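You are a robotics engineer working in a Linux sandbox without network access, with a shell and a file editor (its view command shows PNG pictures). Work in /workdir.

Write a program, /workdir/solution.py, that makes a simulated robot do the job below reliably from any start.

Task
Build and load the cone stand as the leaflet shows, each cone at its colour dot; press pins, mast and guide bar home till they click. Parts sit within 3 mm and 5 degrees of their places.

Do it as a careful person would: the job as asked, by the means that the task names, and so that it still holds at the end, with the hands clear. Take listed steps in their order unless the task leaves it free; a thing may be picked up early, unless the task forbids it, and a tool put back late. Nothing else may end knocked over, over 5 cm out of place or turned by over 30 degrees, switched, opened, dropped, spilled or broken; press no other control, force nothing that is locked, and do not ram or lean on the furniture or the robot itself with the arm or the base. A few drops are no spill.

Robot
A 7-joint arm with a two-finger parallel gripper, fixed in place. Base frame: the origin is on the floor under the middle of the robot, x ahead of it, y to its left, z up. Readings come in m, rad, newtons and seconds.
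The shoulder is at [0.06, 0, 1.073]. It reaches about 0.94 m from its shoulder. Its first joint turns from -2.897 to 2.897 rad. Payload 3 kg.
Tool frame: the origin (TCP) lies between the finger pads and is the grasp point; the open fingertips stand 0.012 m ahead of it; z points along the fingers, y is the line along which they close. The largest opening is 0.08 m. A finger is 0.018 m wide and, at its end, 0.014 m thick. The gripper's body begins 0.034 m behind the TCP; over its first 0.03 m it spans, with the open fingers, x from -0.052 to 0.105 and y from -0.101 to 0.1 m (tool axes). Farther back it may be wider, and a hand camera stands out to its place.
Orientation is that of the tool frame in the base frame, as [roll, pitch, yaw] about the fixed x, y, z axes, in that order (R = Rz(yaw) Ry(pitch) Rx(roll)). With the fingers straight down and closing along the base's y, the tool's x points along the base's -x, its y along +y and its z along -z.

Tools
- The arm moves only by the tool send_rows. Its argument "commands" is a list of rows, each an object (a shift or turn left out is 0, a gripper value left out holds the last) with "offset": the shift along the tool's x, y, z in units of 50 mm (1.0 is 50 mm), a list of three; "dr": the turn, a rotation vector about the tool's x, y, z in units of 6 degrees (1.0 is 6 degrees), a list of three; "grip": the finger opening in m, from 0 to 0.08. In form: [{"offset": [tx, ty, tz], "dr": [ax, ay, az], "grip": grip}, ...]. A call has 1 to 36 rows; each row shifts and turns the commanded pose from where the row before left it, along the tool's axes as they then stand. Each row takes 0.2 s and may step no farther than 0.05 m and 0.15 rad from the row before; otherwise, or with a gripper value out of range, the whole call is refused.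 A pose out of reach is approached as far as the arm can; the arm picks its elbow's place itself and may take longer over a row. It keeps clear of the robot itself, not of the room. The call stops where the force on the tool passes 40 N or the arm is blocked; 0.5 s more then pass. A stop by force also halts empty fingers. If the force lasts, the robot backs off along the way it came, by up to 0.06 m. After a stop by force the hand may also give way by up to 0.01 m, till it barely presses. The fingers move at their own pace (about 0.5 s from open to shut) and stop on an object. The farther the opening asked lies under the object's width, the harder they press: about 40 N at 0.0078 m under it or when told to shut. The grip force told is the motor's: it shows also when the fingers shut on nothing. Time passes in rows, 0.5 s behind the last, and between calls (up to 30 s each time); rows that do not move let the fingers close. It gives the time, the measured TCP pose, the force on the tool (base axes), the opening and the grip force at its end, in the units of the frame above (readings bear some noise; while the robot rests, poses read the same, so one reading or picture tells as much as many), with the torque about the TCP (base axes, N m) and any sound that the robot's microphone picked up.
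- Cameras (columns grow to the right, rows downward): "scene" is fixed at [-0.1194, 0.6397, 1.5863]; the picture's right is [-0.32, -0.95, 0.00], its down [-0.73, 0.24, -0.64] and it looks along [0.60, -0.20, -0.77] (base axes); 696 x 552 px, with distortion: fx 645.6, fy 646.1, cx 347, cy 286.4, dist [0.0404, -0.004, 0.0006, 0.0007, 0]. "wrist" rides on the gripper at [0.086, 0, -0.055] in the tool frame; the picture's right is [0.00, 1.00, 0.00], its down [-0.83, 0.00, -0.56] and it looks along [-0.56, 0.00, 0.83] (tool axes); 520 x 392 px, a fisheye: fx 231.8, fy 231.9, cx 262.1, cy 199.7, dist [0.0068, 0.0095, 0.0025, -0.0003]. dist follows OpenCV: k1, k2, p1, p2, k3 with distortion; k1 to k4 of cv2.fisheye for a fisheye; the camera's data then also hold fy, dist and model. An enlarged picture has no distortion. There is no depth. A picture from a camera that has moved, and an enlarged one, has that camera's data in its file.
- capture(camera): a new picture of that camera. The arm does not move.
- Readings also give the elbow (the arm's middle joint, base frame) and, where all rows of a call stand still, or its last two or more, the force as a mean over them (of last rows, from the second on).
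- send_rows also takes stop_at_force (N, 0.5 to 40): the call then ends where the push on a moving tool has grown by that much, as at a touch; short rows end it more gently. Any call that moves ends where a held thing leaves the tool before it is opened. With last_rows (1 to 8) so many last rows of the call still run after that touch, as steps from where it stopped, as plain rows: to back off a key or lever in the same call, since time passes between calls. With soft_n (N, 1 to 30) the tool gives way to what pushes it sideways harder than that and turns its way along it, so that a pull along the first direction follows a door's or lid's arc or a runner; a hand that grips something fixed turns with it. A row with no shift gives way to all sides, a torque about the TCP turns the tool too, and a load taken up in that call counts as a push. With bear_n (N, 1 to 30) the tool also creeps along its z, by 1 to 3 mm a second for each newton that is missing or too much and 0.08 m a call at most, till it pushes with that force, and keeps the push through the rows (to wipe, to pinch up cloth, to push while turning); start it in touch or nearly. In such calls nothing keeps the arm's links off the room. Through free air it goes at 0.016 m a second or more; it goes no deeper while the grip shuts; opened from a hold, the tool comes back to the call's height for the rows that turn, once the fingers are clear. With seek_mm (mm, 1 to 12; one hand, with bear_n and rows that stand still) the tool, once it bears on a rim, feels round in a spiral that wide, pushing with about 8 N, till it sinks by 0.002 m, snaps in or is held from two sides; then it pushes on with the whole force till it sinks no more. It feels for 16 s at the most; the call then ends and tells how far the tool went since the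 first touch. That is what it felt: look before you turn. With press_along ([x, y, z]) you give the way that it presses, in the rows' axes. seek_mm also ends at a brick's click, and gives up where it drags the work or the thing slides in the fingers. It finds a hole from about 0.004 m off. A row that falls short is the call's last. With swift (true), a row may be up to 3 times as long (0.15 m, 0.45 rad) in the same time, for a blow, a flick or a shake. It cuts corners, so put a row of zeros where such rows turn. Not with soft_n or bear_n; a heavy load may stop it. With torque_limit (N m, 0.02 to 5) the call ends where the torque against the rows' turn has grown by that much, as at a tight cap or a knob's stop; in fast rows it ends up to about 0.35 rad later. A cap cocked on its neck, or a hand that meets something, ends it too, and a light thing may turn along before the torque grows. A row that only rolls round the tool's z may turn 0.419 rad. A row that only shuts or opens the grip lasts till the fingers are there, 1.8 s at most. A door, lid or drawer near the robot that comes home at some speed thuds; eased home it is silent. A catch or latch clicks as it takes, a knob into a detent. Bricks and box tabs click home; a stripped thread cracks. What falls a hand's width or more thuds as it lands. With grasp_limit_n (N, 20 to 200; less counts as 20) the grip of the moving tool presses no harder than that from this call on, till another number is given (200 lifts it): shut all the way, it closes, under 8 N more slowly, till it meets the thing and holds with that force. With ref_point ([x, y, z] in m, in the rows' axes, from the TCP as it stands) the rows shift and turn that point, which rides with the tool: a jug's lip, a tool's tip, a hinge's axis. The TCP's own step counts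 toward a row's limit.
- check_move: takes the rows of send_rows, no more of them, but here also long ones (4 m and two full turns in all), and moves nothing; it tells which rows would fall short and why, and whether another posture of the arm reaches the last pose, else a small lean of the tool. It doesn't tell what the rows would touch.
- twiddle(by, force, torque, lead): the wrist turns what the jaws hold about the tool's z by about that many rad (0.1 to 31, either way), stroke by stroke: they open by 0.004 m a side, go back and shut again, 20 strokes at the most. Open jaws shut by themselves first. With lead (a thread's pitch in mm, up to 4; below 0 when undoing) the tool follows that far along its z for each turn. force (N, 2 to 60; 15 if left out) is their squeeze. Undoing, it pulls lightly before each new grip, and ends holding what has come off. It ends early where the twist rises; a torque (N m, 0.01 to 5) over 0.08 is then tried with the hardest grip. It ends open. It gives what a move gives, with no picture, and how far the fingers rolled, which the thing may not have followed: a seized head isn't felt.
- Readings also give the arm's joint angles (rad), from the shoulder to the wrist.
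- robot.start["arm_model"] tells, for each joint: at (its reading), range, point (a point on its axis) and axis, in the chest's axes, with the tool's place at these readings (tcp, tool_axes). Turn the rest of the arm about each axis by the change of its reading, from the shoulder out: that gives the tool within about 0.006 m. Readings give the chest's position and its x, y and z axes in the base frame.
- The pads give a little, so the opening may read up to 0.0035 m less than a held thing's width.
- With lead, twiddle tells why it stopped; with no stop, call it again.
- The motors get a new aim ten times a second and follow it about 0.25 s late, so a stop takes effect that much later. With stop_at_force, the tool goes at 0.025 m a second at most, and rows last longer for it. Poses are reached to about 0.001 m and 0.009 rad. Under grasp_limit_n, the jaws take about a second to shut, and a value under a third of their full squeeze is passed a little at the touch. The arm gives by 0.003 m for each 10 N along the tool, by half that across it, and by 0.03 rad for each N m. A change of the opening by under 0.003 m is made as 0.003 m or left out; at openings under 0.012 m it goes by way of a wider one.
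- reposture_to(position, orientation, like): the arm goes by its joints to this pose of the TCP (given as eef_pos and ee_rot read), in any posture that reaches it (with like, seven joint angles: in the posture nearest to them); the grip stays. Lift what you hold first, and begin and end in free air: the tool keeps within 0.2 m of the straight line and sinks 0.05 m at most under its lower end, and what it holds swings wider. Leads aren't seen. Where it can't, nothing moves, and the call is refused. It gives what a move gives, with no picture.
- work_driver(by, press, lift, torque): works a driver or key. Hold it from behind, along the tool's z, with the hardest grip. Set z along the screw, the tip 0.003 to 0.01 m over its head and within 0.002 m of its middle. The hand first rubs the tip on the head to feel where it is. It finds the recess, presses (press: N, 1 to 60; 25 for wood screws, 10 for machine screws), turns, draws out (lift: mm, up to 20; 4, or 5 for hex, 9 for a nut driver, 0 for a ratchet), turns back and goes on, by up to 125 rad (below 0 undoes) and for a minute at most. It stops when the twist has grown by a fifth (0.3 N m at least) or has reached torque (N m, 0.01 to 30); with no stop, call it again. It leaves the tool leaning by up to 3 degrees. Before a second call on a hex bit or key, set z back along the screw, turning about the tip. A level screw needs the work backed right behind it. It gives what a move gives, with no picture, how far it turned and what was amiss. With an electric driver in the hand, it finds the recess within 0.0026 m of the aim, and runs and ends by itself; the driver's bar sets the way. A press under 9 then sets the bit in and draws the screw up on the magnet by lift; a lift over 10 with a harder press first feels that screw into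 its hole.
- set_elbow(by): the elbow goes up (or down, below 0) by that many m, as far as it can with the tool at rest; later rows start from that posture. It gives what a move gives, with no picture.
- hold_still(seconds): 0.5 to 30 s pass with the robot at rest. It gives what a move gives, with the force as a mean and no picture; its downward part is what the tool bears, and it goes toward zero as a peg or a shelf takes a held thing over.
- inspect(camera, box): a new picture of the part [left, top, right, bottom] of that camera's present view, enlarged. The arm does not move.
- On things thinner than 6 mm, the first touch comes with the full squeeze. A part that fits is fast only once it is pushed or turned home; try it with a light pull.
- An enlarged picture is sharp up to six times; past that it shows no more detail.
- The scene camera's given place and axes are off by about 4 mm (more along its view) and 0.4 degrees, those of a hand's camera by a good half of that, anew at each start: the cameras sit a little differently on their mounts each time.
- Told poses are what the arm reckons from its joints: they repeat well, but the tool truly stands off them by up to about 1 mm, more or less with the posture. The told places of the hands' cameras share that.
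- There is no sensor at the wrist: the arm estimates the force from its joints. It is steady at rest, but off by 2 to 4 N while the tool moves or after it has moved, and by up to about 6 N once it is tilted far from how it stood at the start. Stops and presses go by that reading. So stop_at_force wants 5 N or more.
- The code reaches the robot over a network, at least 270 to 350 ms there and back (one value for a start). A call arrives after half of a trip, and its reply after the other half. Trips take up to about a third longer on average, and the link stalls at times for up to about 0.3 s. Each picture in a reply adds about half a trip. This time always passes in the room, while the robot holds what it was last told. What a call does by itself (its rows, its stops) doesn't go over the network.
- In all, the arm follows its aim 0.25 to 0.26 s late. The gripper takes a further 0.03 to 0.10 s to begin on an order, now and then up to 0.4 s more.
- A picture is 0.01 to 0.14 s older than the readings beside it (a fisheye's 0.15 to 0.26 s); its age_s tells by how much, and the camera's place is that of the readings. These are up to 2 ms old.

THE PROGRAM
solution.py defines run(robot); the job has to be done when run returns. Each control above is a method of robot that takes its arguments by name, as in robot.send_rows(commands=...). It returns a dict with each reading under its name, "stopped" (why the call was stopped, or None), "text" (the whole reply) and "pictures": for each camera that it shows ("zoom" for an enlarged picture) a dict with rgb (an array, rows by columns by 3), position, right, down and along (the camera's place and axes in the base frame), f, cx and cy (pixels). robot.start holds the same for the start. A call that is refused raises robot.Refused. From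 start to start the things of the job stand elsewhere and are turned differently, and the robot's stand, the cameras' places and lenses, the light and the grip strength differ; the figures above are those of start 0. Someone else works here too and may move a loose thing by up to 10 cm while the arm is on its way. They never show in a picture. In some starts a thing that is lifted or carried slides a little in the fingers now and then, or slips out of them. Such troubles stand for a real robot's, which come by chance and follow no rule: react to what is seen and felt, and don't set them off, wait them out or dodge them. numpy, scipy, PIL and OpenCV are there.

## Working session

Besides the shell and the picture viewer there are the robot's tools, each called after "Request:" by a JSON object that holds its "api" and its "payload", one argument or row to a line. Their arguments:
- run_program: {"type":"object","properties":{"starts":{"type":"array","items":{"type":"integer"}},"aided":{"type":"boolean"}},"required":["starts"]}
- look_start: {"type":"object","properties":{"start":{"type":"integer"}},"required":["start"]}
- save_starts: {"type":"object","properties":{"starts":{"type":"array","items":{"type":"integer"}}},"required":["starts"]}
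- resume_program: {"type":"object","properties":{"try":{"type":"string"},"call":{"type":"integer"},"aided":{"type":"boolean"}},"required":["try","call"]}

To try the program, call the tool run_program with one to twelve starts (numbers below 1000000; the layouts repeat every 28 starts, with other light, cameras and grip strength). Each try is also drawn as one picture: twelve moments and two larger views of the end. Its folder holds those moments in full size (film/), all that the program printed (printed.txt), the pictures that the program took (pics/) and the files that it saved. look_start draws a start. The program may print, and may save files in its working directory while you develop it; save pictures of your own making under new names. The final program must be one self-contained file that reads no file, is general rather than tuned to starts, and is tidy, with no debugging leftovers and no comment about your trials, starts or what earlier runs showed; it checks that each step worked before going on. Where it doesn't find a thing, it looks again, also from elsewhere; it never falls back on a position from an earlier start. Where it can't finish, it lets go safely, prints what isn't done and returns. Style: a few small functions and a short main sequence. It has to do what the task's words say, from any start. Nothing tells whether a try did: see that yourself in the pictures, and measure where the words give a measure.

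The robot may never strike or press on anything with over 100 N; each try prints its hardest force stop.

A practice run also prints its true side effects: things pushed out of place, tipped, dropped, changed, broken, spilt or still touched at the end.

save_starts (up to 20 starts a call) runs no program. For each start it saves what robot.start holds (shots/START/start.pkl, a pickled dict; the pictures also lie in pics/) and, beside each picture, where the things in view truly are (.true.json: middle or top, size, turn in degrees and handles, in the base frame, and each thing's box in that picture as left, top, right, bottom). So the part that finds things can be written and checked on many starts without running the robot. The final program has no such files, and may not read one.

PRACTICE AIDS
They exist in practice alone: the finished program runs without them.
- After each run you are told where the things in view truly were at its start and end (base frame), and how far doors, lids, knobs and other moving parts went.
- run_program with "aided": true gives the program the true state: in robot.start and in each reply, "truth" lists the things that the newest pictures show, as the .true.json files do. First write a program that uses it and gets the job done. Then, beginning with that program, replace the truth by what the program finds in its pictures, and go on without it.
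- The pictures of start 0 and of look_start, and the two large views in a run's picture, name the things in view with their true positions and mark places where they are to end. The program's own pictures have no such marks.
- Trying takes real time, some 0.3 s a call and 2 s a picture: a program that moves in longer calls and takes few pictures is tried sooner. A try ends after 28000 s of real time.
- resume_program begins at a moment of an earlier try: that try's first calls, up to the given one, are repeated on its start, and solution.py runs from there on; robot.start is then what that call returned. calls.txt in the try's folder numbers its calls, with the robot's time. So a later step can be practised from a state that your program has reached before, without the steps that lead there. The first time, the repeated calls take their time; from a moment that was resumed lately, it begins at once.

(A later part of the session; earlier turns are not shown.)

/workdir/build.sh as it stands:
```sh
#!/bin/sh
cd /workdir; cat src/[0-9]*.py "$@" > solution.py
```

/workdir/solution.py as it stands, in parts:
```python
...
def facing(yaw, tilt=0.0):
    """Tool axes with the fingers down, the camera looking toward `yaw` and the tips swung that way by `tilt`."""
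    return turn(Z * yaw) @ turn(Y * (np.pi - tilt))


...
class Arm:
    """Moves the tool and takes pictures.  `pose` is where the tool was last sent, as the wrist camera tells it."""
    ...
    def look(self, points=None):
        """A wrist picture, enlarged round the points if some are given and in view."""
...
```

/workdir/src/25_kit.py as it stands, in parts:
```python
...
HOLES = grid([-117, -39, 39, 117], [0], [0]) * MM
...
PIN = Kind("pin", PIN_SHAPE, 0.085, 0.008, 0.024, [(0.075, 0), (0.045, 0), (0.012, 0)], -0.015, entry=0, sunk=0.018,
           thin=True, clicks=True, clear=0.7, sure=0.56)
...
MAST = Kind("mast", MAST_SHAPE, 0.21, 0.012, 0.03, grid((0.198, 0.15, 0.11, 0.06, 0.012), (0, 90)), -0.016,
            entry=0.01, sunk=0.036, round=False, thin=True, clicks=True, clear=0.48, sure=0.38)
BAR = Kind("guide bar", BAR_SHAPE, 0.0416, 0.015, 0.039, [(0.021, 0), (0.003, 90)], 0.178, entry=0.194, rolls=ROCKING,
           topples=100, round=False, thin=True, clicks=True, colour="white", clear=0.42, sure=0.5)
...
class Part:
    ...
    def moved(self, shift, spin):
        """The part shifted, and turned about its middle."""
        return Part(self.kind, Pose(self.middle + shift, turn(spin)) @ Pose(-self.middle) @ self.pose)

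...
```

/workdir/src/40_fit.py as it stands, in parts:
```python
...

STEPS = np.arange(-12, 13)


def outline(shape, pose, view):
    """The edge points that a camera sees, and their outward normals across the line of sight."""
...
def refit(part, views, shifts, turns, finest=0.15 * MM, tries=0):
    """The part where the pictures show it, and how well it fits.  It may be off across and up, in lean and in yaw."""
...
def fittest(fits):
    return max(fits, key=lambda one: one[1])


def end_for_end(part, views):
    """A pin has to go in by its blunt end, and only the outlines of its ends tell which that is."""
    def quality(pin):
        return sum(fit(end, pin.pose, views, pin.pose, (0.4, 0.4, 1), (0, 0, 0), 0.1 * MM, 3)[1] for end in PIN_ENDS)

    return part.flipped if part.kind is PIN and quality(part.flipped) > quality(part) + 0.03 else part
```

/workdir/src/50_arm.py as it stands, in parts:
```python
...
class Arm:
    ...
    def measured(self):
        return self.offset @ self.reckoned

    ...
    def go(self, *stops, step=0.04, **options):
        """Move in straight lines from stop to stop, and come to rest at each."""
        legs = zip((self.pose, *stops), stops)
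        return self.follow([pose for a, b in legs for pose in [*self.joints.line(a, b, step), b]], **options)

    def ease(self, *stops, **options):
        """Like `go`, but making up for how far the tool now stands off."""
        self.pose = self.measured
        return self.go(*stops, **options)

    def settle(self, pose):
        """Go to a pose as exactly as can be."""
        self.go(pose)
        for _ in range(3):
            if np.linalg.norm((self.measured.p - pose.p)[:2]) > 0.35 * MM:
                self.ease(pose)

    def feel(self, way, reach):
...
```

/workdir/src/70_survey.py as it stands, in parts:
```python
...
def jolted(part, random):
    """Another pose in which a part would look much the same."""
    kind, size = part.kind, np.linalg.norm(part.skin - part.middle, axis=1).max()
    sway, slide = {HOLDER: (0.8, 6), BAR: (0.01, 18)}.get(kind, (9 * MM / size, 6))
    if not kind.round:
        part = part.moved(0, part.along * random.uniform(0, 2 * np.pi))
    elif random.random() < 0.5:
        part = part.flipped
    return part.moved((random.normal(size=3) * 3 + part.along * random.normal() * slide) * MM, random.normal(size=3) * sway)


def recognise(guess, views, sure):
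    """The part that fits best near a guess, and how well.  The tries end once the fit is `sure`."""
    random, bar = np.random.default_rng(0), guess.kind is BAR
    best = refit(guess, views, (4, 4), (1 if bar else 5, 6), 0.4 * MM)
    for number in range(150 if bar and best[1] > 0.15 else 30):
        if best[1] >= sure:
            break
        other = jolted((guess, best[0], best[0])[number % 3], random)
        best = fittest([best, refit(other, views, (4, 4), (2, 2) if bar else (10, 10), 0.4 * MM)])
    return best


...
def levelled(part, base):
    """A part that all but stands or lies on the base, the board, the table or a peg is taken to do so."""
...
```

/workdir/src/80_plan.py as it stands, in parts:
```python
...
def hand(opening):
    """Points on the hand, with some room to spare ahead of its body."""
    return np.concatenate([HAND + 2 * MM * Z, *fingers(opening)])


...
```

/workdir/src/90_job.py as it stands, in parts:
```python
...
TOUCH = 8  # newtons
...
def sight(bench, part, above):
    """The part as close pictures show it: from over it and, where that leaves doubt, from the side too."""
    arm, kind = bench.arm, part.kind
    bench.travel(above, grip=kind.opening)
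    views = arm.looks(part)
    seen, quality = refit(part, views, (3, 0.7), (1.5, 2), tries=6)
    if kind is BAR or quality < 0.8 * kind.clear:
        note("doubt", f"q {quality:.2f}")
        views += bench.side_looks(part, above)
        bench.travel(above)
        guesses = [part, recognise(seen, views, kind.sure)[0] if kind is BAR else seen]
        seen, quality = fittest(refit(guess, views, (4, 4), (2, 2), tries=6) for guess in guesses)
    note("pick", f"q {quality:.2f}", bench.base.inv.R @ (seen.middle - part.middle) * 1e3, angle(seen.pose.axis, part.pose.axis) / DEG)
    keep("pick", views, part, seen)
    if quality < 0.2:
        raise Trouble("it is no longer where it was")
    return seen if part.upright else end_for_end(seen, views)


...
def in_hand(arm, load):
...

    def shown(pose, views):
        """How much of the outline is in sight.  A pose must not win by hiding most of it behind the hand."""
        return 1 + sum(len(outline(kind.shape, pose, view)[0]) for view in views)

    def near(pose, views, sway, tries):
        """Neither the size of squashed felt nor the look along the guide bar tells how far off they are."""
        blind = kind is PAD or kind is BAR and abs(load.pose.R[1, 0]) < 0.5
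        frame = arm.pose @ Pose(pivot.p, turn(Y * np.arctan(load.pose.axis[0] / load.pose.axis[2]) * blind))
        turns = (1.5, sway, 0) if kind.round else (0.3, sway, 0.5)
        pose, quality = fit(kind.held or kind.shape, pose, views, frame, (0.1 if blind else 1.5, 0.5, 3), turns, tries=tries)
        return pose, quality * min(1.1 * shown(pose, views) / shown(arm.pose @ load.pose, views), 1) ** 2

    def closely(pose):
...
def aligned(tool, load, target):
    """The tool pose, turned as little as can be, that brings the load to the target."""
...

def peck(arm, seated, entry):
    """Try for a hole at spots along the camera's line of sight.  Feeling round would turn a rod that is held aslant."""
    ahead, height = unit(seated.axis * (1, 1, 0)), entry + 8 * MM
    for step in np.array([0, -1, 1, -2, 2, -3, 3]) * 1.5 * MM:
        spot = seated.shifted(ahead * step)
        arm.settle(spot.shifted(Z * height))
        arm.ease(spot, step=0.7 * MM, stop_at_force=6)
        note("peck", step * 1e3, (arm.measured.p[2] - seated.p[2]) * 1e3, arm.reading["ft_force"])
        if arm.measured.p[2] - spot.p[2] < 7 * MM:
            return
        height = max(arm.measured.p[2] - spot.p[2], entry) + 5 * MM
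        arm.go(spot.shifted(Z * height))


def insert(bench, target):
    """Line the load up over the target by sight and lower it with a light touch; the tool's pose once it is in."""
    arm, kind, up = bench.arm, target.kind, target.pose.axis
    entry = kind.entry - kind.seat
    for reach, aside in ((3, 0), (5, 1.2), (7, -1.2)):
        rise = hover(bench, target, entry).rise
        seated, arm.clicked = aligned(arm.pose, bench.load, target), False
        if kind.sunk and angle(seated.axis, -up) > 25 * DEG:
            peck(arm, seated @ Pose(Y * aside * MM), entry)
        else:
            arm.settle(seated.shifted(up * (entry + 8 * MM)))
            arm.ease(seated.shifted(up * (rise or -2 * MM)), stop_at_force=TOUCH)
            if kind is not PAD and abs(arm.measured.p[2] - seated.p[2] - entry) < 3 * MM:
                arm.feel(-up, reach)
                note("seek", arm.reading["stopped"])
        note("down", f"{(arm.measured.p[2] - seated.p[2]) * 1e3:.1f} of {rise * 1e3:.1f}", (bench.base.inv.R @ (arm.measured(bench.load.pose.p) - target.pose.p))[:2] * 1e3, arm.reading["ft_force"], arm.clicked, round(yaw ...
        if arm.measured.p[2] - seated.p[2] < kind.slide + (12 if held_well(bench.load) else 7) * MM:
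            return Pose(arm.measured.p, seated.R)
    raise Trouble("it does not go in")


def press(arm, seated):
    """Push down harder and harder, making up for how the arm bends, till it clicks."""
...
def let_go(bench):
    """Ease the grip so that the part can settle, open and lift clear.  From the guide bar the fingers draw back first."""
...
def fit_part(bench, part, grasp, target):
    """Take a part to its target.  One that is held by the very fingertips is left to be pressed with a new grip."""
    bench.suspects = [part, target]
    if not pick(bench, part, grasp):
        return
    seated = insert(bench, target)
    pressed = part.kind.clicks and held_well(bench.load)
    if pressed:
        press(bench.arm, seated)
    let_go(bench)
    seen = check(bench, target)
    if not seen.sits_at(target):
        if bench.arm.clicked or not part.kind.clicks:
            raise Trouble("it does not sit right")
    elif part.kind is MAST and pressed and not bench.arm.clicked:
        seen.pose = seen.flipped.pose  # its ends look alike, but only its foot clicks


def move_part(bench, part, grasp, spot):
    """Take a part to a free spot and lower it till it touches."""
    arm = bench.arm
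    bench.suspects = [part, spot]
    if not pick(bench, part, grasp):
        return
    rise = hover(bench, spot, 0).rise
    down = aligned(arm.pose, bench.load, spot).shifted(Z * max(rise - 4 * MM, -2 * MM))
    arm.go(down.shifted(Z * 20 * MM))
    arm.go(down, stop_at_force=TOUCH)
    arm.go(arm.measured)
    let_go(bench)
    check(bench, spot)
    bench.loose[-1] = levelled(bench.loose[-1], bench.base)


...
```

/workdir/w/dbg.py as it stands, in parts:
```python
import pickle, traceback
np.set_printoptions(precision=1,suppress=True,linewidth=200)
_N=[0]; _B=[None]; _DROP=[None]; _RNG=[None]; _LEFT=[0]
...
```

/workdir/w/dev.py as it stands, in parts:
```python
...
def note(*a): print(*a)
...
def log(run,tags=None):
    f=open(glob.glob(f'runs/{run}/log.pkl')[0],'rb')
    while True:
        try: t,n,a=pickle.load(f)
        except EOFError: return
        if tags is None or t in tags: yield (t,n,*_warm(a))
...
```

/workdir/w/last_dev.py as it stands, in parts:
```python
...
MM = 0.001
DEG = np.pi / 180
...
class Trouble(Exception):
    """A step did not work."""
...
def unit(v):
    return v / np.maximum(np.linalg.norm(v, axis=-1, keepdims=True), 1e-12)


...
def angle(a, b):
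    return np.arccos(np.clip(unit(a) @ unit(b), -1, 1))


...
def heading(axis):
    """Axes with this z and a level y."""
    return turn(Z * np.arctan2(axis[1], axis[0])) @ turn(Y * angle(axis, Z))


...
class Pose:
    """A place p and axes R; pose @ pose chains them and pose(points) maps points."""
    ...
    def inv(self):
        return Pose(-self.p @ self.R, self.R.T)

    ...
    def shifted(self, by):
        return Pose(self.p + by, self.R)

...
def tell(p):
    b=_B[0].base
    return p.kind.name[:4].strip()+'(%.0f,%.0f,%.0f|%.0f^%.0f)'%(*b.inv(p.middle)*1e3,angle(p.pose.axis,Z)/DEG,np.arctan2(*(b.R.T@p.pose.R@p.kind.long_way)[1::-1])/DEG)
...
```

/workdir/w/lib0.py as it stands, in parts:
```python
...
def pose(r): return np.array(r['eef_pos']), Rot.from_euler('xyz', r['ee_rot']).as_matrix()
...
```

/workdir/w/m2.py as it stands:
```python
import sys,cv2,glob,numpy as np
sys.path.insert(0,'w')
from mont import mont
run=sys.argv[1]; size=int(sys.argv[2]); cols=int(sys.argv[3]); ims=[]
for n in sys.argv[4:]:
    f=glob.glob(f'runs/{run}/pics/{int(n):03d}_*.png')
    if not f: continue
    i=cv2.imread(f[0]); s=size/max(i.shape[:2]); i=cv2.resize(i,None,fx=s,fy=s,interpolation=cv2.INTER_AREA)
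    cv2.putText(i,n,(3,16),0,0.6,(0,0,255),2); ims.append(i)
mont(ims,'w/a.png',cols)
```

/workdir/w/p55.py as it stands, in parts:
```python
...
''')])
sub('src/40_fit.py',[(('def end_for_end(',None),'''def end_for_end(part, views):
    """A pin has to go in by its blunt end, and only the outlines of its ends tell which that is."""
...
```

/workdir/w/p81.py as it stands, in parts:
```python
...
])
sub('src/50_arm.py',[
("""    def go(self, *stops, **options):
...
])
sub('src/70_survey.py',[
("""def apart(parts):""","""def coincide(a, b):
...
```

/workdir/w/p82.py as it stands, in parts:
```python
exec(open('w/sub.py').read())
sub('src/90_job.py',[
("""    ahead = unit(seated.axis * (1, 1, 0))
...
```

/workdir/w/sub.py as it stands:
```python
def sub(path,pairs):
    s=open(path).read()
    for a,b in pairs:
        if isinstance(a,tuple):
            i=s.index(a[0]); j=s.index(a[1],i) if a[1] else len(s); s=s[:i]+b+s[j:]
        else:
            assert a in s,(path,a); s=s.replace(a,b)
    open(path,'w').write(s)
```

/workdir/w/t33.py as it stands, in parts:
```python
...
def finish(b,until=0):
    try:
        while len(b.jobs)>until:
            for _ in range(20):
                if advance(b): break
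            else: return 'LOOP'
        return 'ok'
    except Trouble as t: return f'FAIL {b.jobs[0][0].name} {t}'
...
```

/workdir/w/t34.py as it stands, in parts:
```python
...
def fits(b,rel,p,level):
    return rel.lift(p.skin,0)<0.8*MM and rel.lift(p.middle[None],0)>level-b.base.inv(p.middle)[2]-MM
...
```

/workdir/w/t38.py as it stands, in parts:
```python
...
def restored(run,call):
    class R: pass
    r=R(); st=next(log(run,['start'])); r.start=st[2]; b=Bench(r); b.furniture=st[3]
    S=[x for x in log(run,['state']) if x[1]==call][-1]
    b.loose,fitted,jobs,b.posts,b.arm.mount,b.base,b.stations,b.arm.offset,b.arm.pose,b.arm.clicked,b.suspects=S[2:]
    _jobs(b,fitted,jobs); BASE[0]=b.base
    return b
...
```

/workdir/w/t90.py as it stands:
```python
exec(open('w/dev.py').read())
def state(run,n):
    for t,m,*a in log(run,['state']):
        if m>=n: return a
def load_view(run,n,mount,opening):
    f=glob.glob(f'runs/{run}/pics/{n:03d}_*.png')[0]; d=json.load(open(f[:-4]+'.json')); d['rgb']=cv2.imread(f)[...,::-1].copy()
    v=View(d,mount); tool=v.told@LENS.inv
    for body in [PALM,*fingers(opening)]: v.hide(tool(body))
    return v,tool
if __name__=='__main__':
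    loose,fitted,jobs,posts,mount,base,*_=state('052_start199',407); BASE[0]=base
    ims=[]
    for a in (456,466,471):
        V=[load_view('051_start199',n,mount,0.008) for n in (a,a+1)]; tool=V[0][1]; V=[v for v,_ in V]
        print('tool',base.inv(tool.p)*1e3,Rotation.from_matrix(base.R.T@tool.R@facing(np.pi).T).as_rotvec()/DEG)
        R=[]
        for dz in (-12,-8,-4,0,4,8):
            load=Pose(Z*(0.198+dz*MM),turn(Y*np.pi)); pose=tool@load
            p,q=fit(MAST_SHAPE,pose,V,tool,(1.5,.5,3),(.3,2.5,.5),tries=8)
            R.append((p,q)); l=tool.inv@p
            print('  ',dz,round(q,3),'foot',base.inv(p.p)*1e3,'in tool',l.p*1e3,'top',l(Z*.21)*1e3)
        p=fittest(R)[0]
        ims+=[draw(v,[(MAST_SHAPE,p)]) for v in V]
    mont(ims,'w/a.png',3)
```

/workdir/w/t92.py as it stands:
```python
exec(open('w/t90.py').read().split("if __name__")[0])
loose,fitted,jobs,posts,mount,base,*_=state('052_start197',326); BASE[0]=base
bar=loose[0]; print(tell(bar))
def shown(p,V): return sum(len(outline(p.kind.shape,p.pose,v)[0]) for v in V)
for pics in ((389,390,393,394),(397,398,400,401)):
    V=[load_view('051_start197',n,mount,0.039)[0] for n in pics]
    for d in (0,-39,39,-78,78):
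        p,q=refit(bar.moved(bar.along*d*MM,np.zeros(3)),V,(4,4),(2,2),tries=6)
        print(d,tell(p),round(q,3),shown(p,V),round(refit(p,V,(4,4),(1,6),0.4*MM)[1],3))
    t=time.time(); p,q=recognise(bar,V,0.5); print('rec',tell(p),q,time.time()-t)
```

```bash
cd /workdir; cp -r src old/src_051; python3 - <<'E'
import sys; sys.path.insert(0,'w')
from sub import sub
sub('src/40_fit.py',[('''def end_for_end(part, views):''','''def shown(part, views):
    """How much of a part's outline is in sight.  A pose must not win by hiding much of it."""
    return 1 + sum(len(outline(part.kind.shape, part.pose, view)[0]) for view in views)


def likelier(fits, views):
    """The best of some fits of one part.  A long thin one fits as well when slid out of the pictures, so that counts."""
    sizes = np.array([shown(part, views) if part.kind.thin else 1 for part, _ in fits])
    return fits[np.argmax([quality for _, quality in fits] * np.minimum(1.1 * sizes / sizes.max(), 1))]


def end_for_end(part, views):''')])
sub('src/70_survey.py',[('''    if not kind.round:
        part = part.moved(0, part.along * random.uniform(0, 2 * np.pi))
''','''    if not kind.round:
        eyelets = random.choice([-1, 0, 0, 0, 0, 1]) * (kind is BAR)
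        part = part.moved(part.along * eyelets * (HOLES[1] - HOLES[0])[0], part.along * random.uniform(0, 2 * np.pi))
'''),
('best = fittest([best, refit(other, views, (4, 4), (2, 2) if bar else (10, 10), 0.4 * MM)])','best = likelier([best, refit(other, views, (4, 4), (2, 2) if bar else (10, 10), 0.4 * MM)], views)')])
sub('src/90_job.py',[('''        guesses = [part, recognise(seen, views, kind.sure)[0] if kind is BAR else seen]
        seen, quality = fittest(refit(guess, views, (4, 4), (2, 2), tries=6) for guess in guesses)
''','''        guesses = [part, recognise(seen, views, kind.sure)[0] if kind is BAR else seen]
        seen, quality = likelier([refit(guess, views, (4, 4), (2, 2), tries=6) for guess in guesses], views)
'''),
('''    def shown(pose, views):
        """How much of the outline is in sight.  A pose must not win by hiding most of it behind the hand."""
        return 1 + sum(len(outline(kind.shape, pose, view)[0]) for view in views)

''',''),
('''        return pose, quality * min(1.1 * shown(pose, views) / shown(arm.pose @ load.pose, views), 1) ** 2
''','''        share = shown(Part(kind, pose), views) / shown(Part(kind, arm.pose @ load.pose), views)
        return pose, quality * min(1.1 * share, 1) ** 2
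'''),
('''def peck(arm, seated, entry):
    """Try for a hole at spots along the camera's line of sight.  Feeling round would turn a rod that is held aslant."""
    ahead, height = unit(seated.axis * (1, 1, 0)), entry + 8 * MM
''','''def peck(arm, seated, foot, entry):
    """Try for a hole at spots along the camera's line of sight.  Feeling round would only bend a long or slanting hold."""
    ahead, height = unit(-seated.R[:, 0] * (1, 1, 0)), entry + 8 * MM
'''),
('arm.settle(spot.shifted(Z * height))','arm.settle(spot.shifted(Z * height), foot)'),
('''        seated, arm.clicked = aligned(arm.pose, bench.load, target), False
        if kind.sunk and angle(seated.axis, -up) > 25 * DEG:
            peck(arm, seated @ Pose(Y * aside * MM), entry)
        else:
            arm.settle(seated.shifted(up * (entry + 8 * MM)))
''','''        seated, foot, arm.clicked = aligned(arm.pose, bench.load, target), bench.load.pose.p, False
        if kind is MAST or kind is PIN and angle(seated.axis, -up) > 25 * DEG:
            peck(arm, seated @ Pose(Y * aside * MM), foot, entry)
        else:
            arm.settle(seated.shifted(up * (entry + 8 * MM)), foot)
'''),
('''        press(bench.arm, seated)
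    let_go(bench)
''','''        press(bench.arm, seated)
        if part.kind is BAR and not bench.arm.clicked:
            raise Trouble("it does not click onto the mast")
    let_go(bench)
'''),
])
sub('src/50_arm.py',[('''    def settle(self, pose):
        """Go to a pose as exactly as can be."""
        self.go(pose)
        for _ in range(3):
            if np.linalg.norm((self.measured.p - pose.p)[:2]) > 0.35 * MM:
                self.ease(pose)
''','''    def settle(self, pose, tip=(0, 0, 0)):
        """Go to a pose so that a point in the tool's frame comes over its place as exactly as can be."""
        self.go(pose)
        for _ in range(3):
            miss = (pose(tip) - self.measured(tip)) * (1, 1, 0)
            note("    settle", miss * 1e3, (pose.p - self.measured.p) * 1e3)
            if np.linalg.norm(miss) < 0.35 * MM:
                break
            self.ease(pose)
''')])
E
python3 w/t92.py; cat > w/t93.py <<'E'
exec(open('w/dev.py').read())
# orientation error of the arm at rest, from the logs: readings before a look against ... 
import re
for run in ('052_start199','052_start197'):
    Q={n:(name,np.array(p),np.array(r)) for t,n,name,q,p,r,*_ in log(run,['q'])}
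    for n in range(414,422) if run[-3:]=='199' else range(304,316):
        R=Rotation.from_euler('xyz',Q[n][2]).as_matrix(); print(n,Q[n][0],Q[n][1]*1e3,(Q[n][1]+R@(Z*.198))*1e3,Q[n][2])
E
python3 w/t93.py
```

```text
guid(241,-91,-1|0^-0)
0 guid(240,-91,-1|0^-0) 0.412 1647 0.377
-39 guid(206,-91,-1|0^-0) 0.246 1481 0.369
39 guid(281,-91,-1|1^-0) 0.227 1478 0.273
-78 guid(162,-90,-1|0^-0) 0.425 1281 0.581
78 guid(318,-91,-1|1^-0) 0.397 1323 0.588
rec guid(240,-91,-1|1^-0) 0.6001958971133076 4.2180259227752686
0 guid(240,-91,-1|0^-0) 0.42 1006 0.615
-39 guid(207,-90,-1|2^-0) 0.196 1152 0.289
39 guid(270,-90,-2|2^0) 0.216 764 0.363
-78 guid(162,-90,-2|1^-0) 0.276 1485 0.419
78 guid(318,-90,-1|1^0) 0.327 290 0.49
rec guid(240,-91,-1|1^-0) 0.6132124300616216 0.08385658264160156
414 send_rows [487.3 495.5 998.3] [487.0789 495.8383 800.3004] [ 3.142  0.002 -0.791]Traceback (most recent call last):
  File "/workdir/w/t93.py", line 7, in <module>
    R=Rotation.from_euler('xyz',Q[n][2]).as_matrix(); print(n,Q[n][0],Q[n][1]*1e3,(Q[n][1]+R@(Z*.198))*1e3,Q[n][2])
                                ~^^^
KeyError: 415
```

```bash
cd /workdir; python3 - <<'E'
import sys; sys.path.insert(0,'w')
from sub import sub
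sub('src/40_fit.py',[('''    return fits[np.argmax([quality for _, quality in fits] * np.minimum(1.1 * sizes / sizes.max(), 1))]
''','''    return fits[np.argmax([quality - CHANCE for _, quality in fits] * np.minimum(1.1 * sizes / sizes.max(), 1))]
'''),('STEPS = np.arange(-12, 13)\n','STEPS = np.arange(-12, 13)\nCHANCE = 0.15  # how well an outline fits where there is no such thing\n')])
E
sed -i 's/for n in range(414,422) if run\[-3:\]==.199. else range(304,316):/for n in [n for n in (range(414,424) if run[-3:]=="199" else range(304,318)) if n in Q]:/' w/t93.py; python3 w/t93.py; head -40 w/t86.py
```

```text
414 send_rows [487.3 495.5 998.3] [487.0789 495.8383 800.3004] [ 3.142  0.002 -0.791]
417 send_rows [487.6 494.4 985.7] [487.4017 494.7623 787.7004] [-3.141  0.002 -0.782]
418 send_rows [487.4 495.3 986.9] [489.4465 494.2699 788.9133] [-3.138 -0.011 -0.782]
419 send_rows [487.4 494.9 987.4] [487.7416 493.5581 789.4048] [ 3.138 -0.006 -0.782]
420 send_rows [486.4 494.8 954.1] [486.0381 494.9991 756.1004] [ 3.141  0.002 -0.791]
421 send_rows [486.8 495.3 954. ] [486.7432 495.2428 756.    ] [-3.142  0.    -0.782]
422 send_rows [486.2 495.2 953.9] [487.4043 495.5587 755.904 ] [-3.136 -0.003 -0.789]
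423 send_rows [487.5 494.7 952.7] [488.7023 494.4986 754.7038] [-3.138 -0.005 -0.789]
304 send_rows [689.4 462.6 994.1] [713.1509 487.0473 799.0558] [ 3.14   0.173 -2.351]
305 send_rows [689.4 462.8 947.2] [713.1509 487.2473 752.1558] [ 3.14   0.173 -2.351]
306 send_rows [689.4 462.8 947.4] [713.1509 487.2473 752.3558] [ 3.14   0.173 -2.351]
307 send_rows [522.8 529.6 999.4] [547.1032 554.3238 804.4588] [ 3.141  0.176 -2.351]
310 send_rows [522.5 528.4 987.2] [546.8032 553.1238 792.2588] [ 3.141  0.176 -2.351]
311 send_rows [521.7 530.4 987.5] [546.0032 555.1238 792.5588] [ 3.141  0.176 -2.351]
312 send_rows [522.5 529.9 988.4] [548.3621 554.1765 793.6032] [-3.135  0.18  -2.351]
313 send_rows [522.4 528.9 987. ] [546.6216 553.7035 792.0587] [ 3.142  0.176 -2.342]
314 send_rows [522.2 529.4 954.6] [546.4121 554.2147 759.659 ] [ 3.14   0.176 -2.353]
315 send_rows [522.5 529.6 954.5] [546.8526 554.2751 759.5588] [ 3.141  0.176 -2.353]
316 send_rows [522.5 529.3 954.4] [547.0322 554.8894 759.5992] [ 3.14   0.18  -2.344]
317 send_rows [521.5 531.  954.5] [547.6432 554.9976 759.7061] [-3.133  0.18  -2.351]
exec(open('w/dev.py').read())
CASES=[('035_start66',53,(-46,-53,-1)),('035_start64',276,(213,-120,-10)),('037_start113',237,(-23,186,-19)),('037_start118',93,(38,74,-7)),('037_start122',76,(12,-58,-4)),('037_start122',128,(36,-1,3)),('037_start122',285,(338,-33,-19)),('038_start122',436,(331,-81,-21)),('039_start119',405,(-32,160,-16)),('042_start152',243,(239,-60,-15)),('045_start168',478,(36,123,1)),('045_start168',1113,(-110,59,1)),('045_start172',57,(-38,50,0)),('045_start172',176,(228,-46,-19)),('045_start172',276,(-307,-69,-19)),('045_start173',55,(-29,59,-3)),('045_start173',108,(-29,70,-6)),('045_start173',160,(-50,-53,-2)),('045_start173',460,(185,-26,-16)),('045_start174',346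,(31,92,-18)),('045_start177',436,(30,96,-18)),('045_start177',639,(30,96,-18)),('045_start177',925,(30,96,-18))]
out=[]
for run,n,true in CASES:
    S=list(log(run,['survey'])); s=[x for x in S if x[1]==n][0]; base=s[3]; BASE[0]=base
    kind=[p.kind for p in s[6] if p.kind.thin]; kind=kind[0] if kind else MAST
    first=[tints(v,base) for v in S[0][2]]; views=s[2]
    parts=[p for p in s[4]+s[5] if not any(same_place(p,q) for q in s[6]) and not (p.kind is MAST and kind is MAST)]
    for v,p in itertools.product(views,parts): v.hide(p.skin)
    vol=Volume(base,views,first); relief=Relief(base,np.concatenate([base(FIXTURES),*(p.skin for p in parts)]))
    t0=time.time(); res='MISS'
    for i,p in enumerate(vol.rods(kind,relief)):
        d=np.linalg.norm(base.inv(p.middle)*1e3-true)
        if d<25: res=f'#{i} {d:.0f}mm'; break
    out.append(f'{run[9:]}/{n} {res} {(time.time()-t0)/(i+1):.1f}s')
print(' | '.join(out))
```

```bash
cd /workdir; cat > w/exp_settle.py <<'E'
def run(robot):
    arm=Arm(robot); rng=np.random.default_rng(0); R={}
    tips=np.array([[0,0,0],[0,0,.075],[0,0,.198]])
    for trial in range(10):
        goal=Pose(np.array([0.5,0.45,1.05])+rng.normal(size=3)*(0.03,0.03,0.01),facing(rng.choice([-45,135,45])*DEG+rng.normal()*0.05))
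        for method in 'ABC':
            arm.go(goal.shifted(Z*0.012+rng.normal(size=3)*0.03*(1,1,0))); arm.go(goal.shifted(Z*0.012+rng.normal(size=3)*MM)); arm.look()
            E=[]; err=lambda g:(g(tips)-arm.measured(tips))[:,:2]
            arm.go(goal); E.append(err(goal))
            for i in range(3):
                if method=='A': arm.ease(goal)
                elif method=='B': arm.go(arm.pose.shifted(np.r_[err(goal)[2],0]))
                else: E.append(E[-1]); continue
                E.append(err(goal))
            low=goal.shifted(-Z*8*MM)
            if method=='A': arm.ease(low,step=0.7*MM,stop_at_force=10)
            else: arm.go(arm.pose.shifted(-Z*8*MM),step=0.7*MM,stop_at_force=10)
            E.append(err(low)); R.setdefault(method,[]).append(np.linalg.norm(E,axis=2)*1e3)
    for m,v in R.items():
        v=np.array(v); print(m,'rms tcp',np.sqrt((v[...,0]**2).mean(0)),'pin',np.sqrt((v[...,1]**2).mean(0)),'mast',np.sqrt((v[...,2]**2).mean(0)),'max',v[...,2].max(0))
E
./build.sh w/dbg.py w/exp_settle.py; sed -i 's/precision=1/precision=2/' solution.py
```

```text
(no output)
```

Request:
{"api": "run_program", "payload": {
  "starts": [199],
  "aided": true
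}}

```text
start 199: the program ran to its end; ended at 331 s after 210 calls; force stops 0; side effects: none; picture: runs/054_start199/film.png
truly, at the start (base frame, m): felt pad middle [0.704, 0.378, 0.76], turned -45.0 degrees; cone holder middle [0.486, 0.276, 0.769], turned 11.0 degrees; overlock cone middle [0.129, 0.667, 0.804], turned 50.0 degrees; felt pad middle [0.769, 0.313, 0.76], turned -45.0 degrees; cone holder middle [0.584, 0.222, 0.769], turned -120.0 degrees; overlock cone middle [0.302, 0.646, 0.804], turned -48.0 degrees; felt pad middle [0.64, 0.315, 0.76], turned -45.0 degrees; cone holder middle [0.559, 0.295, 0.769], turned 137.0 degrees; overlock cone middle [0.2, 0.535, 0.804], turned 152.0 degrees; felt pad middle [0.705, 0.25, 0.76], turned -45.0 degrees; cone holder middle [0.535, 0.139, 0.765], turned -56.0 degrees; overlock cone middle [0.258, 0.786, 0.804], turned 133.0 degrees; spool pin middle [0.279, 0.477, 0.791], turned -45.0 degrees; spool pin middle [0.315, 0.442, 0.791], turned -45.0 degrees; spool pin middle [0.35, 0.407, 0.791], turned -45.0 degrees; spool pin middle [0.385, 0.371, 0.791], turned -45.0 degrees
truly, at the end (base frame, m): felt pad middle [0.704, 0.378, 0.76], turned -45.0 degrees; cone holder middle [0.486, 0.276, 0.769], turned 11.0 degrees; overlock cone middle [0.129, 0.667, 0.804], turned 50.0 degrees; felt pad middle [0.769, 0.313, 0.76], turned -45.0 degrees; cone holder middle [0.584, 0.222, 0.769], turned -120.0 degrees; overlock cone middle [0.302, 0.646, 0.804], turned -48.0 degrees; felt pad middle [0.64, 0.315, 0.76], turned -45.0 degrees; cone holder middle [0.559, 0.295, 0.769], turned 137.0 degrees; overlock cone middle [0.2, 0.535, 0.804], turned 152.0 degrees; felt pad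 middle [0.705, 0.25, 0.76], turned -45.0 degrees; cone holder middle [0.535, 0.139, 0.765], turned -56.0 degrees; overlock cone middle [0.258, 0.786, 0.804], turned 133.0 degrees; spool pin middle [0.279, 0.477, 0.791], turned -45.0 degrees; spool pin middle [0.315, 0.442, 0.791], turned -45.0 degrees; spool pin middle [0.35, 0.407, 0.791], turned -45.0 degrees; spool pin middle [0.385, 0.371, 0.791], turned -45.0 degrees
A rms tcp [0.81 0.63 0.57 0.59 0.52] pin [0.86 0.71 0.7  0.62 0.62] mast [1.09 1.1  1.24 0.96 1.07] max [1.65 1.94 2.16 1.7  1.88]
B rms tcp [0.56 0.86 1.32 0.91 1.12] pin [0.56 0.64 1.04 0.71 0.89] mast [0.88 0.56 0.67 0.62 0.7 ] max [1.73 0.95 0.98 1.   1.39]
C rms tcp [0.54 0.54 0.54 0.54 0.58] pin [0.64 0.64 0.64 0.64 0.63] mast [0.94 0.94 0.94 0.94 0.88] max [1.57 1.57 1.57 1.57 1.61]
```

```bash
cd /workdir; python3 - <<'E'
import sys; sys.path.insert(0,'w')
from sub import sub
sub('src/50_arm.py',[('''        for _ in range(3):
            miss = (pose(tip) - self.measured(tip)) * (1, 1, 0)
            note("    settle", miss * 1e3, (pose.p - self.measured.p) * 1e3)
            if np.linalg.norm(miss) < 0.35 * MM:
                break
            self.ease(pose)
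''','''        for _ in range(5):
            miss = (pose(tip) - self.measured(tip)) * (1, 1, 0)
            if np.linalg.norm(miss) < 0.4 * MM:
                break
            self.pose = pose.shifted(-miss)
            self.go(pose)
        note("    settle", _, miss * 1e3)
''')])
sub('src/90_job.py',[('arm.ease(spot, step=0.7 * MM, stop_at_force=6)','arm.go(spot, step=0.7 * MM, stop_at_force=6)'),
('arm.ease(seated.shifted(up * (rise or -2 * MM)), stop_at_force=TOUCH)','arm.go(seated.shifted(up * (rise or -2 * MM)), stop_at_force=TOUCH)')])
E
grep -n "ease(" src/*.py; python3 w/t92.py | grep rec; cat w/ev.py
```

```text
src/50_arm.py:142:    def ease(self, *stops, **options):
src/80_plan.py:54:def plan_release(joints, relief, load, seat, slack=0):
src/80_plan.py:101:            release = plan_release(joints, relief, squared(Part(part.kind, grasp.pose.inv @ hold.end.pose)), seat)
src/90_job.py:16:        arm.ease(down, stop_at_force=TOUCH)
src/90_job.py:111:        planned, release = bench.load, plan_release(bench.arm.joints, bench.relief(), bench.load, seat, 6 * MM)
rec guid(240,-91,-1|1^-0) 0.6001958971133076 5.3996357917785645
rec guid(240,-91,-1|1^-0) 0.6132124300616216 0.09191775321960449
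# ev.py RUN... : the troubles and what followed
import sys,glob,re
for pre in sys.argv[1:]:
  for d in sorted(glob.glob(f'runs/{pre}*')):
    L=open(d+'/notes.txt').read().replace(' \n      ','\n@').split('\n'); print('==',d[5:],open(d+'/printed.txt').read()[-60:].strip()); pick=''; seen=set(); odd=False
    for l in L:
        if 'PICK' in l:
            pick=l; m=re.search(r'\|(\d+)\^.*cost (\S+)',l); odd=int(m[1])>3 or float(m[2])>3
            if odd: print('  ',l)
        elif 'INJECT' in l or 'left the tool' in l: print('  ',pick.split(' cost')[0] if not odd else '',re.sub(r'\s+',' ',l)[:45])
        elif l.startswith('@'):
            q=float(l.split()[-1]); key=re.sub(r'\d\b','',l.split('->')[1].split('^')[0])
            if q>0.28 and key not in seen: print('        ',l[1:])
            seen.add(key)
        elif 'TROUBLE' in l and 'stopped on' not in l: print('  ',l[:60])
        elif ('STOPPED' in l and 'injected' not in l and 'sank' not in l) or 'REACH' in l: print('  ',l[:110])
        elif odd and re.search(r'\] (pick|grip|hand|down|check|seek)',l): print('      ',l[:125])
```

```bash
cd /workdir; python3 - <<'E'
import sys; sys.path.insert(0,'w')
from sub import sub
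sub('src/50_arm.py',[('''    def ease(self, *stops, **options):
        """Like `go`, but making up for how far the tool now stands off."""
        self.pose = self.measured
        return self.go(*stops, **options)

''','')])
sub('src/90_job.py',[('arm.ease(down, stop_at_force=TOUCH)','arm.go(down, stop_at_force=TOUCH)')])
E
cat w/t38.py; cat w/t34.py; python3 w/m2.py 051_start199 400 4 665 667 668 669 673 674 675 676 678 700 706 712
```

```text
# offline: plan on from a logged state
exec(open('w/t33.py').read())
def _jobs(b,fitted,jobs):
    K={k.name:k for k in COUNTS}; b.fitted={(p.kind,min(range(5),key=lambda i:np.linalg.norm(b.target(p.kind,i).middle-p.middle))):p for p in fitted}
    rank=lambda j:[PIN.shape is j[0].shape,j[0] is PAD,j[0] is HOLDER,j[0] in CONES,j[0] is MAST,j[0] is BAR].index(True)
    b.leaflet=sorted(list(b.fitted)+[(K[k],i) for k,i in jobs],key=rank)
def restored(run,call):
    class R: pass
    r=R(); st=next(log(run,['start'])); r.start=st[2]; b=Bench(r); b.furniture=st[3]
    S=[x for x in log(run,['state']) if x[1]==call][-1]
    b.loose,fitted,jobs,b.posts,b.arm.mount,b.base,b.stations,b.arm.offset,b.arm.pose,b.arm.clicked,b.suspects=S[2:]
    _jobs(b,fitted,jobs); BASE[0]=b.base
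    return b
if sys.argv[0].endswith('t38.py'):
    b=restored(sys.argv[1],int(sys.argv[2])); t0=time.time(); print(*map(tell,b.loose)); print(finish(b),'%.0fs'%(time.time()-t0),*['\n    '+l for l in LOG])
# offline: random drops. t34.py KIND SEED COUNT
exec(open('w/t33.py').read())
name,seed,count=sys.argv[1],int(sys.argv[2]),int(sys.argv[3]); only=list(map(int,sys.argv[4:]))
def fits(b,rel,p,level):
    return rel.lift(p.skin,0)<0.8*MM and rel.lift(p.middle[None],0)>level-b.base.inv(p.middle)[2]-MM
res=[]
for i in only or range(count):
    rng=np.random.default_rng(seed*1000+i); n=rng.choice([28,29,30,31,33,36,37,40,41]); b=stocked(n)
    idx=[j for j,(k,_) in enumerate(b.jobs) if k.name.endswith(name)]; nth=rng.choice(idx)
    for k,post in b.jobs[:nth]:
        b.loose.remove([p for p in b.loose if p.kind is k][rng.integers(sum(p.kind is k for p in b.loose))]); b.fitted[k,post]=b.target(k,post)
    kind=b.jobs[0][0]
    if kind in (*CONES,MAST,BAR):
        bar=[p for p in b.loose if p.kind is BAR][0]; bar.pose=b.base@Pose((.21,-.12,BOARD))
    old=[p for p in b.loose if p.kind is kind][0]; b.loose.remove(old); rel=b.relief(); tgt=b.target(*b.jobs[0])
    while True:
        t=rng.random(); c=b.base.inv(old.middle*t+tgt.middle*(1-t))+rng.normal(size=3)*0.035; level=rng.choice([0,BOARD,BOARD,TABLE]); yaw=rng.uniform(0,2*np.pi)
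        if rng.random()<0.25: yaw=rng.choice([0,np.pi])+rng.normal()*0.02
        lean={HOLDER:98,**dict.fromkeys(CONES,94)}.get(kind,90)
        if kind is PAD or (kind is HOLDER and rng.random()<0.25): lean=rng.choice([0,180])
        R=turn(Z*yaw)@turn(Y*lean*DEG)
        if kind is MAST and rng.random()<.7: R=R@turn(Z*np.pi/2)
        if kind is BAR: R=turn(Z*yaw)@turn(X*rng.choice([97,-97])*DEG)
        p=Part(kind,b.base@Pose((*c[:2],0),R)@Pose(-Z*kind.length/2)); p.pose=p.pose.shifted(Z*(level-b.base.inv(p.skin)[:,2].min()))
        if not fits(b,rel,p,level) or b.base.inv(p.middle)[1]<-0.19: continue
        if kind.round and p.lying and rng.random()<0.6:
            way=unit(np.cross(Z,p.pose.axis))*rng.choice([-1,1])
            for _ in range(60):
                q=Part(kind,p.pose.shifted(way*MM))
                if not fits(b,rel,q,level): break
                p=q
        break
    p=levelled(p,b.base); b.loose.append(p); LOG.clear(); t0=time.time(); s=tell(p)
    if os.environ.get('BARE'): b.loose=[x for x in b.loose if x.kind is kind]
    r=finish(b,len(b.jobs)-(idx[-1]-nth+1)); res.append(r=='ok')
    print(i,n,f'fitted {nth-idx[0]}',s,r[:40],'%.0fs'%(time.time()-t0),' ; '.join(l if only else l.split('|')[0][:4]+(l.split(' by')[1] if 'push' in l else '') for l in LOG),flush=True)
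print(name,sum(res),'of',len(res))
```

View /workdir/w/a.png

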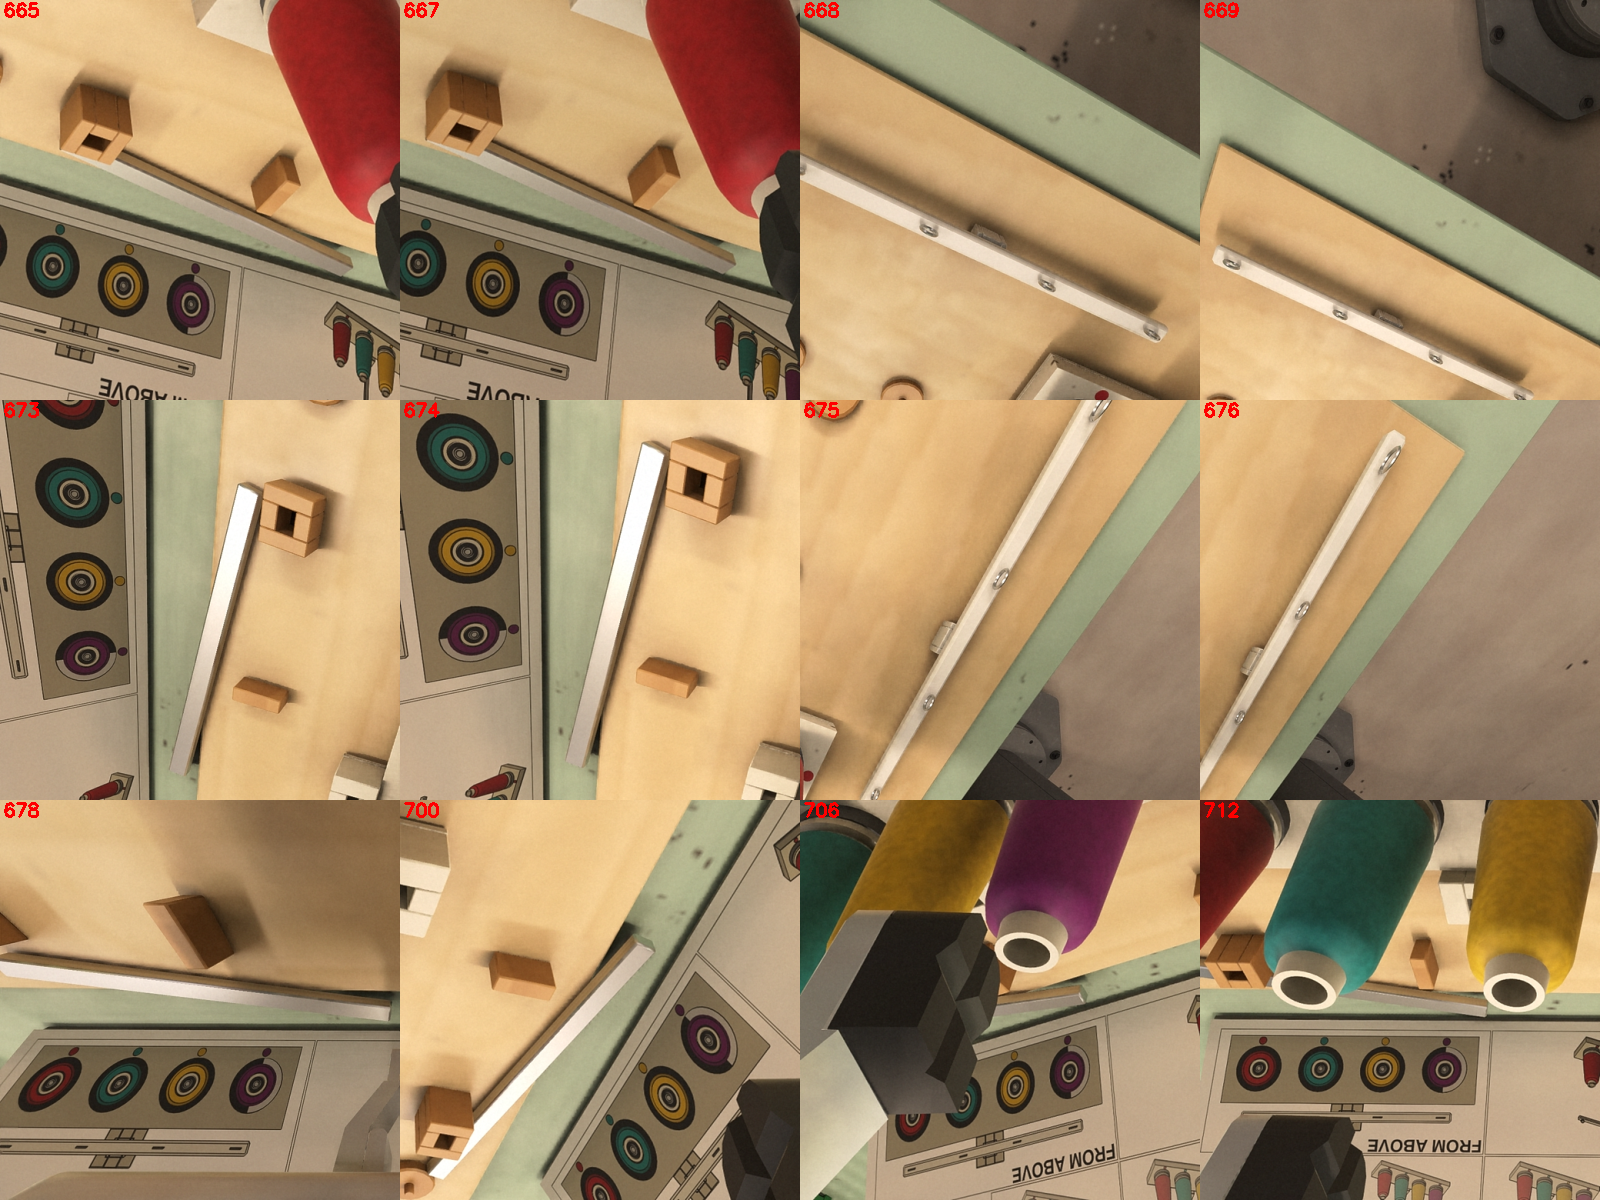

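```bash
cd /workdir; cat w/t33.py | head -60; cat > w/t94.py <<'E'
import sys; sys.argv=sys.argv[:1]
exec(open('w/t38.py').read())
exec(open('w/t90.py').read().split("if __name__")[0].split('\n',1)[1])
b=restored('052_start199',407); base=b.base; mount=b.arm.mount
for pics in ((665,673,674),(700,706,712,718,724,732)):
    V=[load_view('051_start199',n,mount,0.08)[0] for n in pics]
    g=Part(MAST,base@Pose((.085,.165,-.018),heading(np.array([-1,.15,0])))@Pose(-Z*.105))
    p,q=recognise(g,V,0.6); p,q=recognise(p,V,0.6); print(tell(p),q,base.inv(p.pose.p)*1e3,base.inv(p.pose(Z*.21))*1e3)
    pickle.dump((p.pose.p,p.pose.R),open('w/mast199.pkl','wb'))
    b=restored('052_start199',407)
    b.loose=[x for x in b.loose if x.kind is not MAST]+[levelled(p,base)]; LOG.clear(); t0=time.time()
    print(finish(b),'%.0fs'%(time.time()-t0),*['\n    '+l for l in LOG])
E
python3 w/t94.py
```

```text
# offline: stock and the whole plan, with moves that always work
exec(open('w/dev.py').read())
import os
start=pickle.load(open('shots/0/start.pkl','rb')); LOG=[]
def fake(bench,part,grasp,seat):
    J=bench.arm.joints; rel=bench.relief(); g=grasp.pose
    route(J,rel,bench.arm.pose,g,hand(.08),0.1)
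    end=min(part.ends,key=lambda e:np.linalg.norm(e.pose(Z*part.kind.grips[0][0])-g.p))
    load=squared(Part(part.kind,g.inv@end.pose)); bench.loose.remove(part); rel=bench.relief()
    r=plan_release(J,rel,load,seat)
    if r.pose is None: raise Trouble('no room after squaring')
    route(J,rel,g,r.pose,np.r_[hand(part.kind.width),load.skin],TABLE); bench.arm.pose=r.pose
    d=lambda c:f'yaw{yaw_of((bench.base.inv@c.pose).R)/DEG:.0f} tilt{angle(c.pose.axis,-Z)/DEG:.0f} up{c.rise*1e3:.0f}'
    if grasp.cost>1.5 or not any(same_place(seat,bench.target(part.kind,i)) for i in range(5)): LOG.append(f'{tell(part)}->{tell(seat)} c{grasp.cost:.1f} {d(grasp)} | {d(r)}')
    bench.loose.append(Part(seat.kind,seat.pose)); bench.arm.clicked=np.linalg.norm(load.pose.inv.p[:2])<6*MM
fit_part=move_part=fake
def push(bench,part,start,end):
    shift=end.p-start.p
    LOG.append(f'push {tell(part)} by {np.round(bench.base.inv.R@shift*1e3)} yaw{yaw_of((bench.base.inv@start).R)/DEG:.0f} tilt{angle(start.axis,-Z)/DEG:.0f}')
    part.pose=part.pose.shifted(shift)
def _search(s): raise Trouble('search')
Bench.search=_search; Bench.travel=lambda s,g:None
note=lambda *a:None
def stocked(n):
    class R: pass
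    r=R(); r.start=start; b=Bench(r); f=f'w/stock{n}.pkl'
    if not os.path.exists(f):
        V,base,mount,err,S=survey(n); vs=[V[f'fish{i}'] for i in range(6)]; BASE[0]=b.base=base
        b.measure=lambda g:vs; globals()['base_guesses']=lambda arm:[base]
        b.take_stock()
        pickle.dump(((base.p,base.R),b.furniture,[(p.kind.name,p.pose.p,p.pose.R) for p in b.loose],[(k.name,i) for k,i in b.jobs]),open(f,'wb'))
    base,b.furniture,loose,jobs=pickle.load(open(f,'rb')); BASE[0]=b.base=Pose(*base)
    b.loose=[Part(KINDS[k],Pose(p,R)) for k,p,R in loose]; b.leaflet=[(KINDS[k],i) for k,i in jobs]; b.posts=[b.base@Pose(p) for p in (*HOLES,SOCKET)]
    return b
def finish(b,until=0):
    try:
        while len(b.jobs)>until:
            for _ in range(20):
                if advance(b): break
            else: return 'LOOP'
        return 'ok'
    except Trouble as t: return f'FAIL {b.jobs[0][0].name} {t}'
if __name__=='__main__' and sys.argv[0].endswith('t33.py'):
  for n in map(int,sys.argv[1:]):
    t0=time.time(); b=stocked(n); LOG.clear(); print(n,len(b.loose),[tell(p) for p in b.loose if not p.upright],finish(b),'%.0fs'%(time.time()-t0),*['\n    '+l for l in LOG],flush=True)
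mast(68,169,-16|90^172) 0.7065607468214071 [171.6373 153.863  -16.6326] [-36.0923 184.6565 -16.2152]
ok 8s 
    push mast(68,169,-18|90^172) by [160.  -0.   0.] yaw90 tilt0 
    mast(228,169,-18|90^172)->mast(-270,0,-18|90^-135) c4.6 yaw-8 tilt10 up12 | yaw45 tilt10 up0 
    mast(-270,0,-18|90^-135)->mast(0,58,89|0^0) c6.1 yaw-135 tilt50 up13 | yaw90 tilt40 up0
mast(84,171,-17|90^168) 0.48249653632372697 [186.3759 148.7886 -16.9776] [-18.8274 193.4157 -17.0912]
ok 8s 
    push mast(84,171,-18|90^168) by [100.   0.   0.] yaw90 tilt10 
    mast(184,171,-18|90^168)->mast(-240,60,-18|90^-135) c5.7 yaw-12 tilt1 up10 | yaw45 tilt1 up0 
    mast(-240,60,-18|90^-135)->mast(0,58,89|0^0) c6.1 yaw-135 tilt50 up13 | yaw90 tilt40 up0
```

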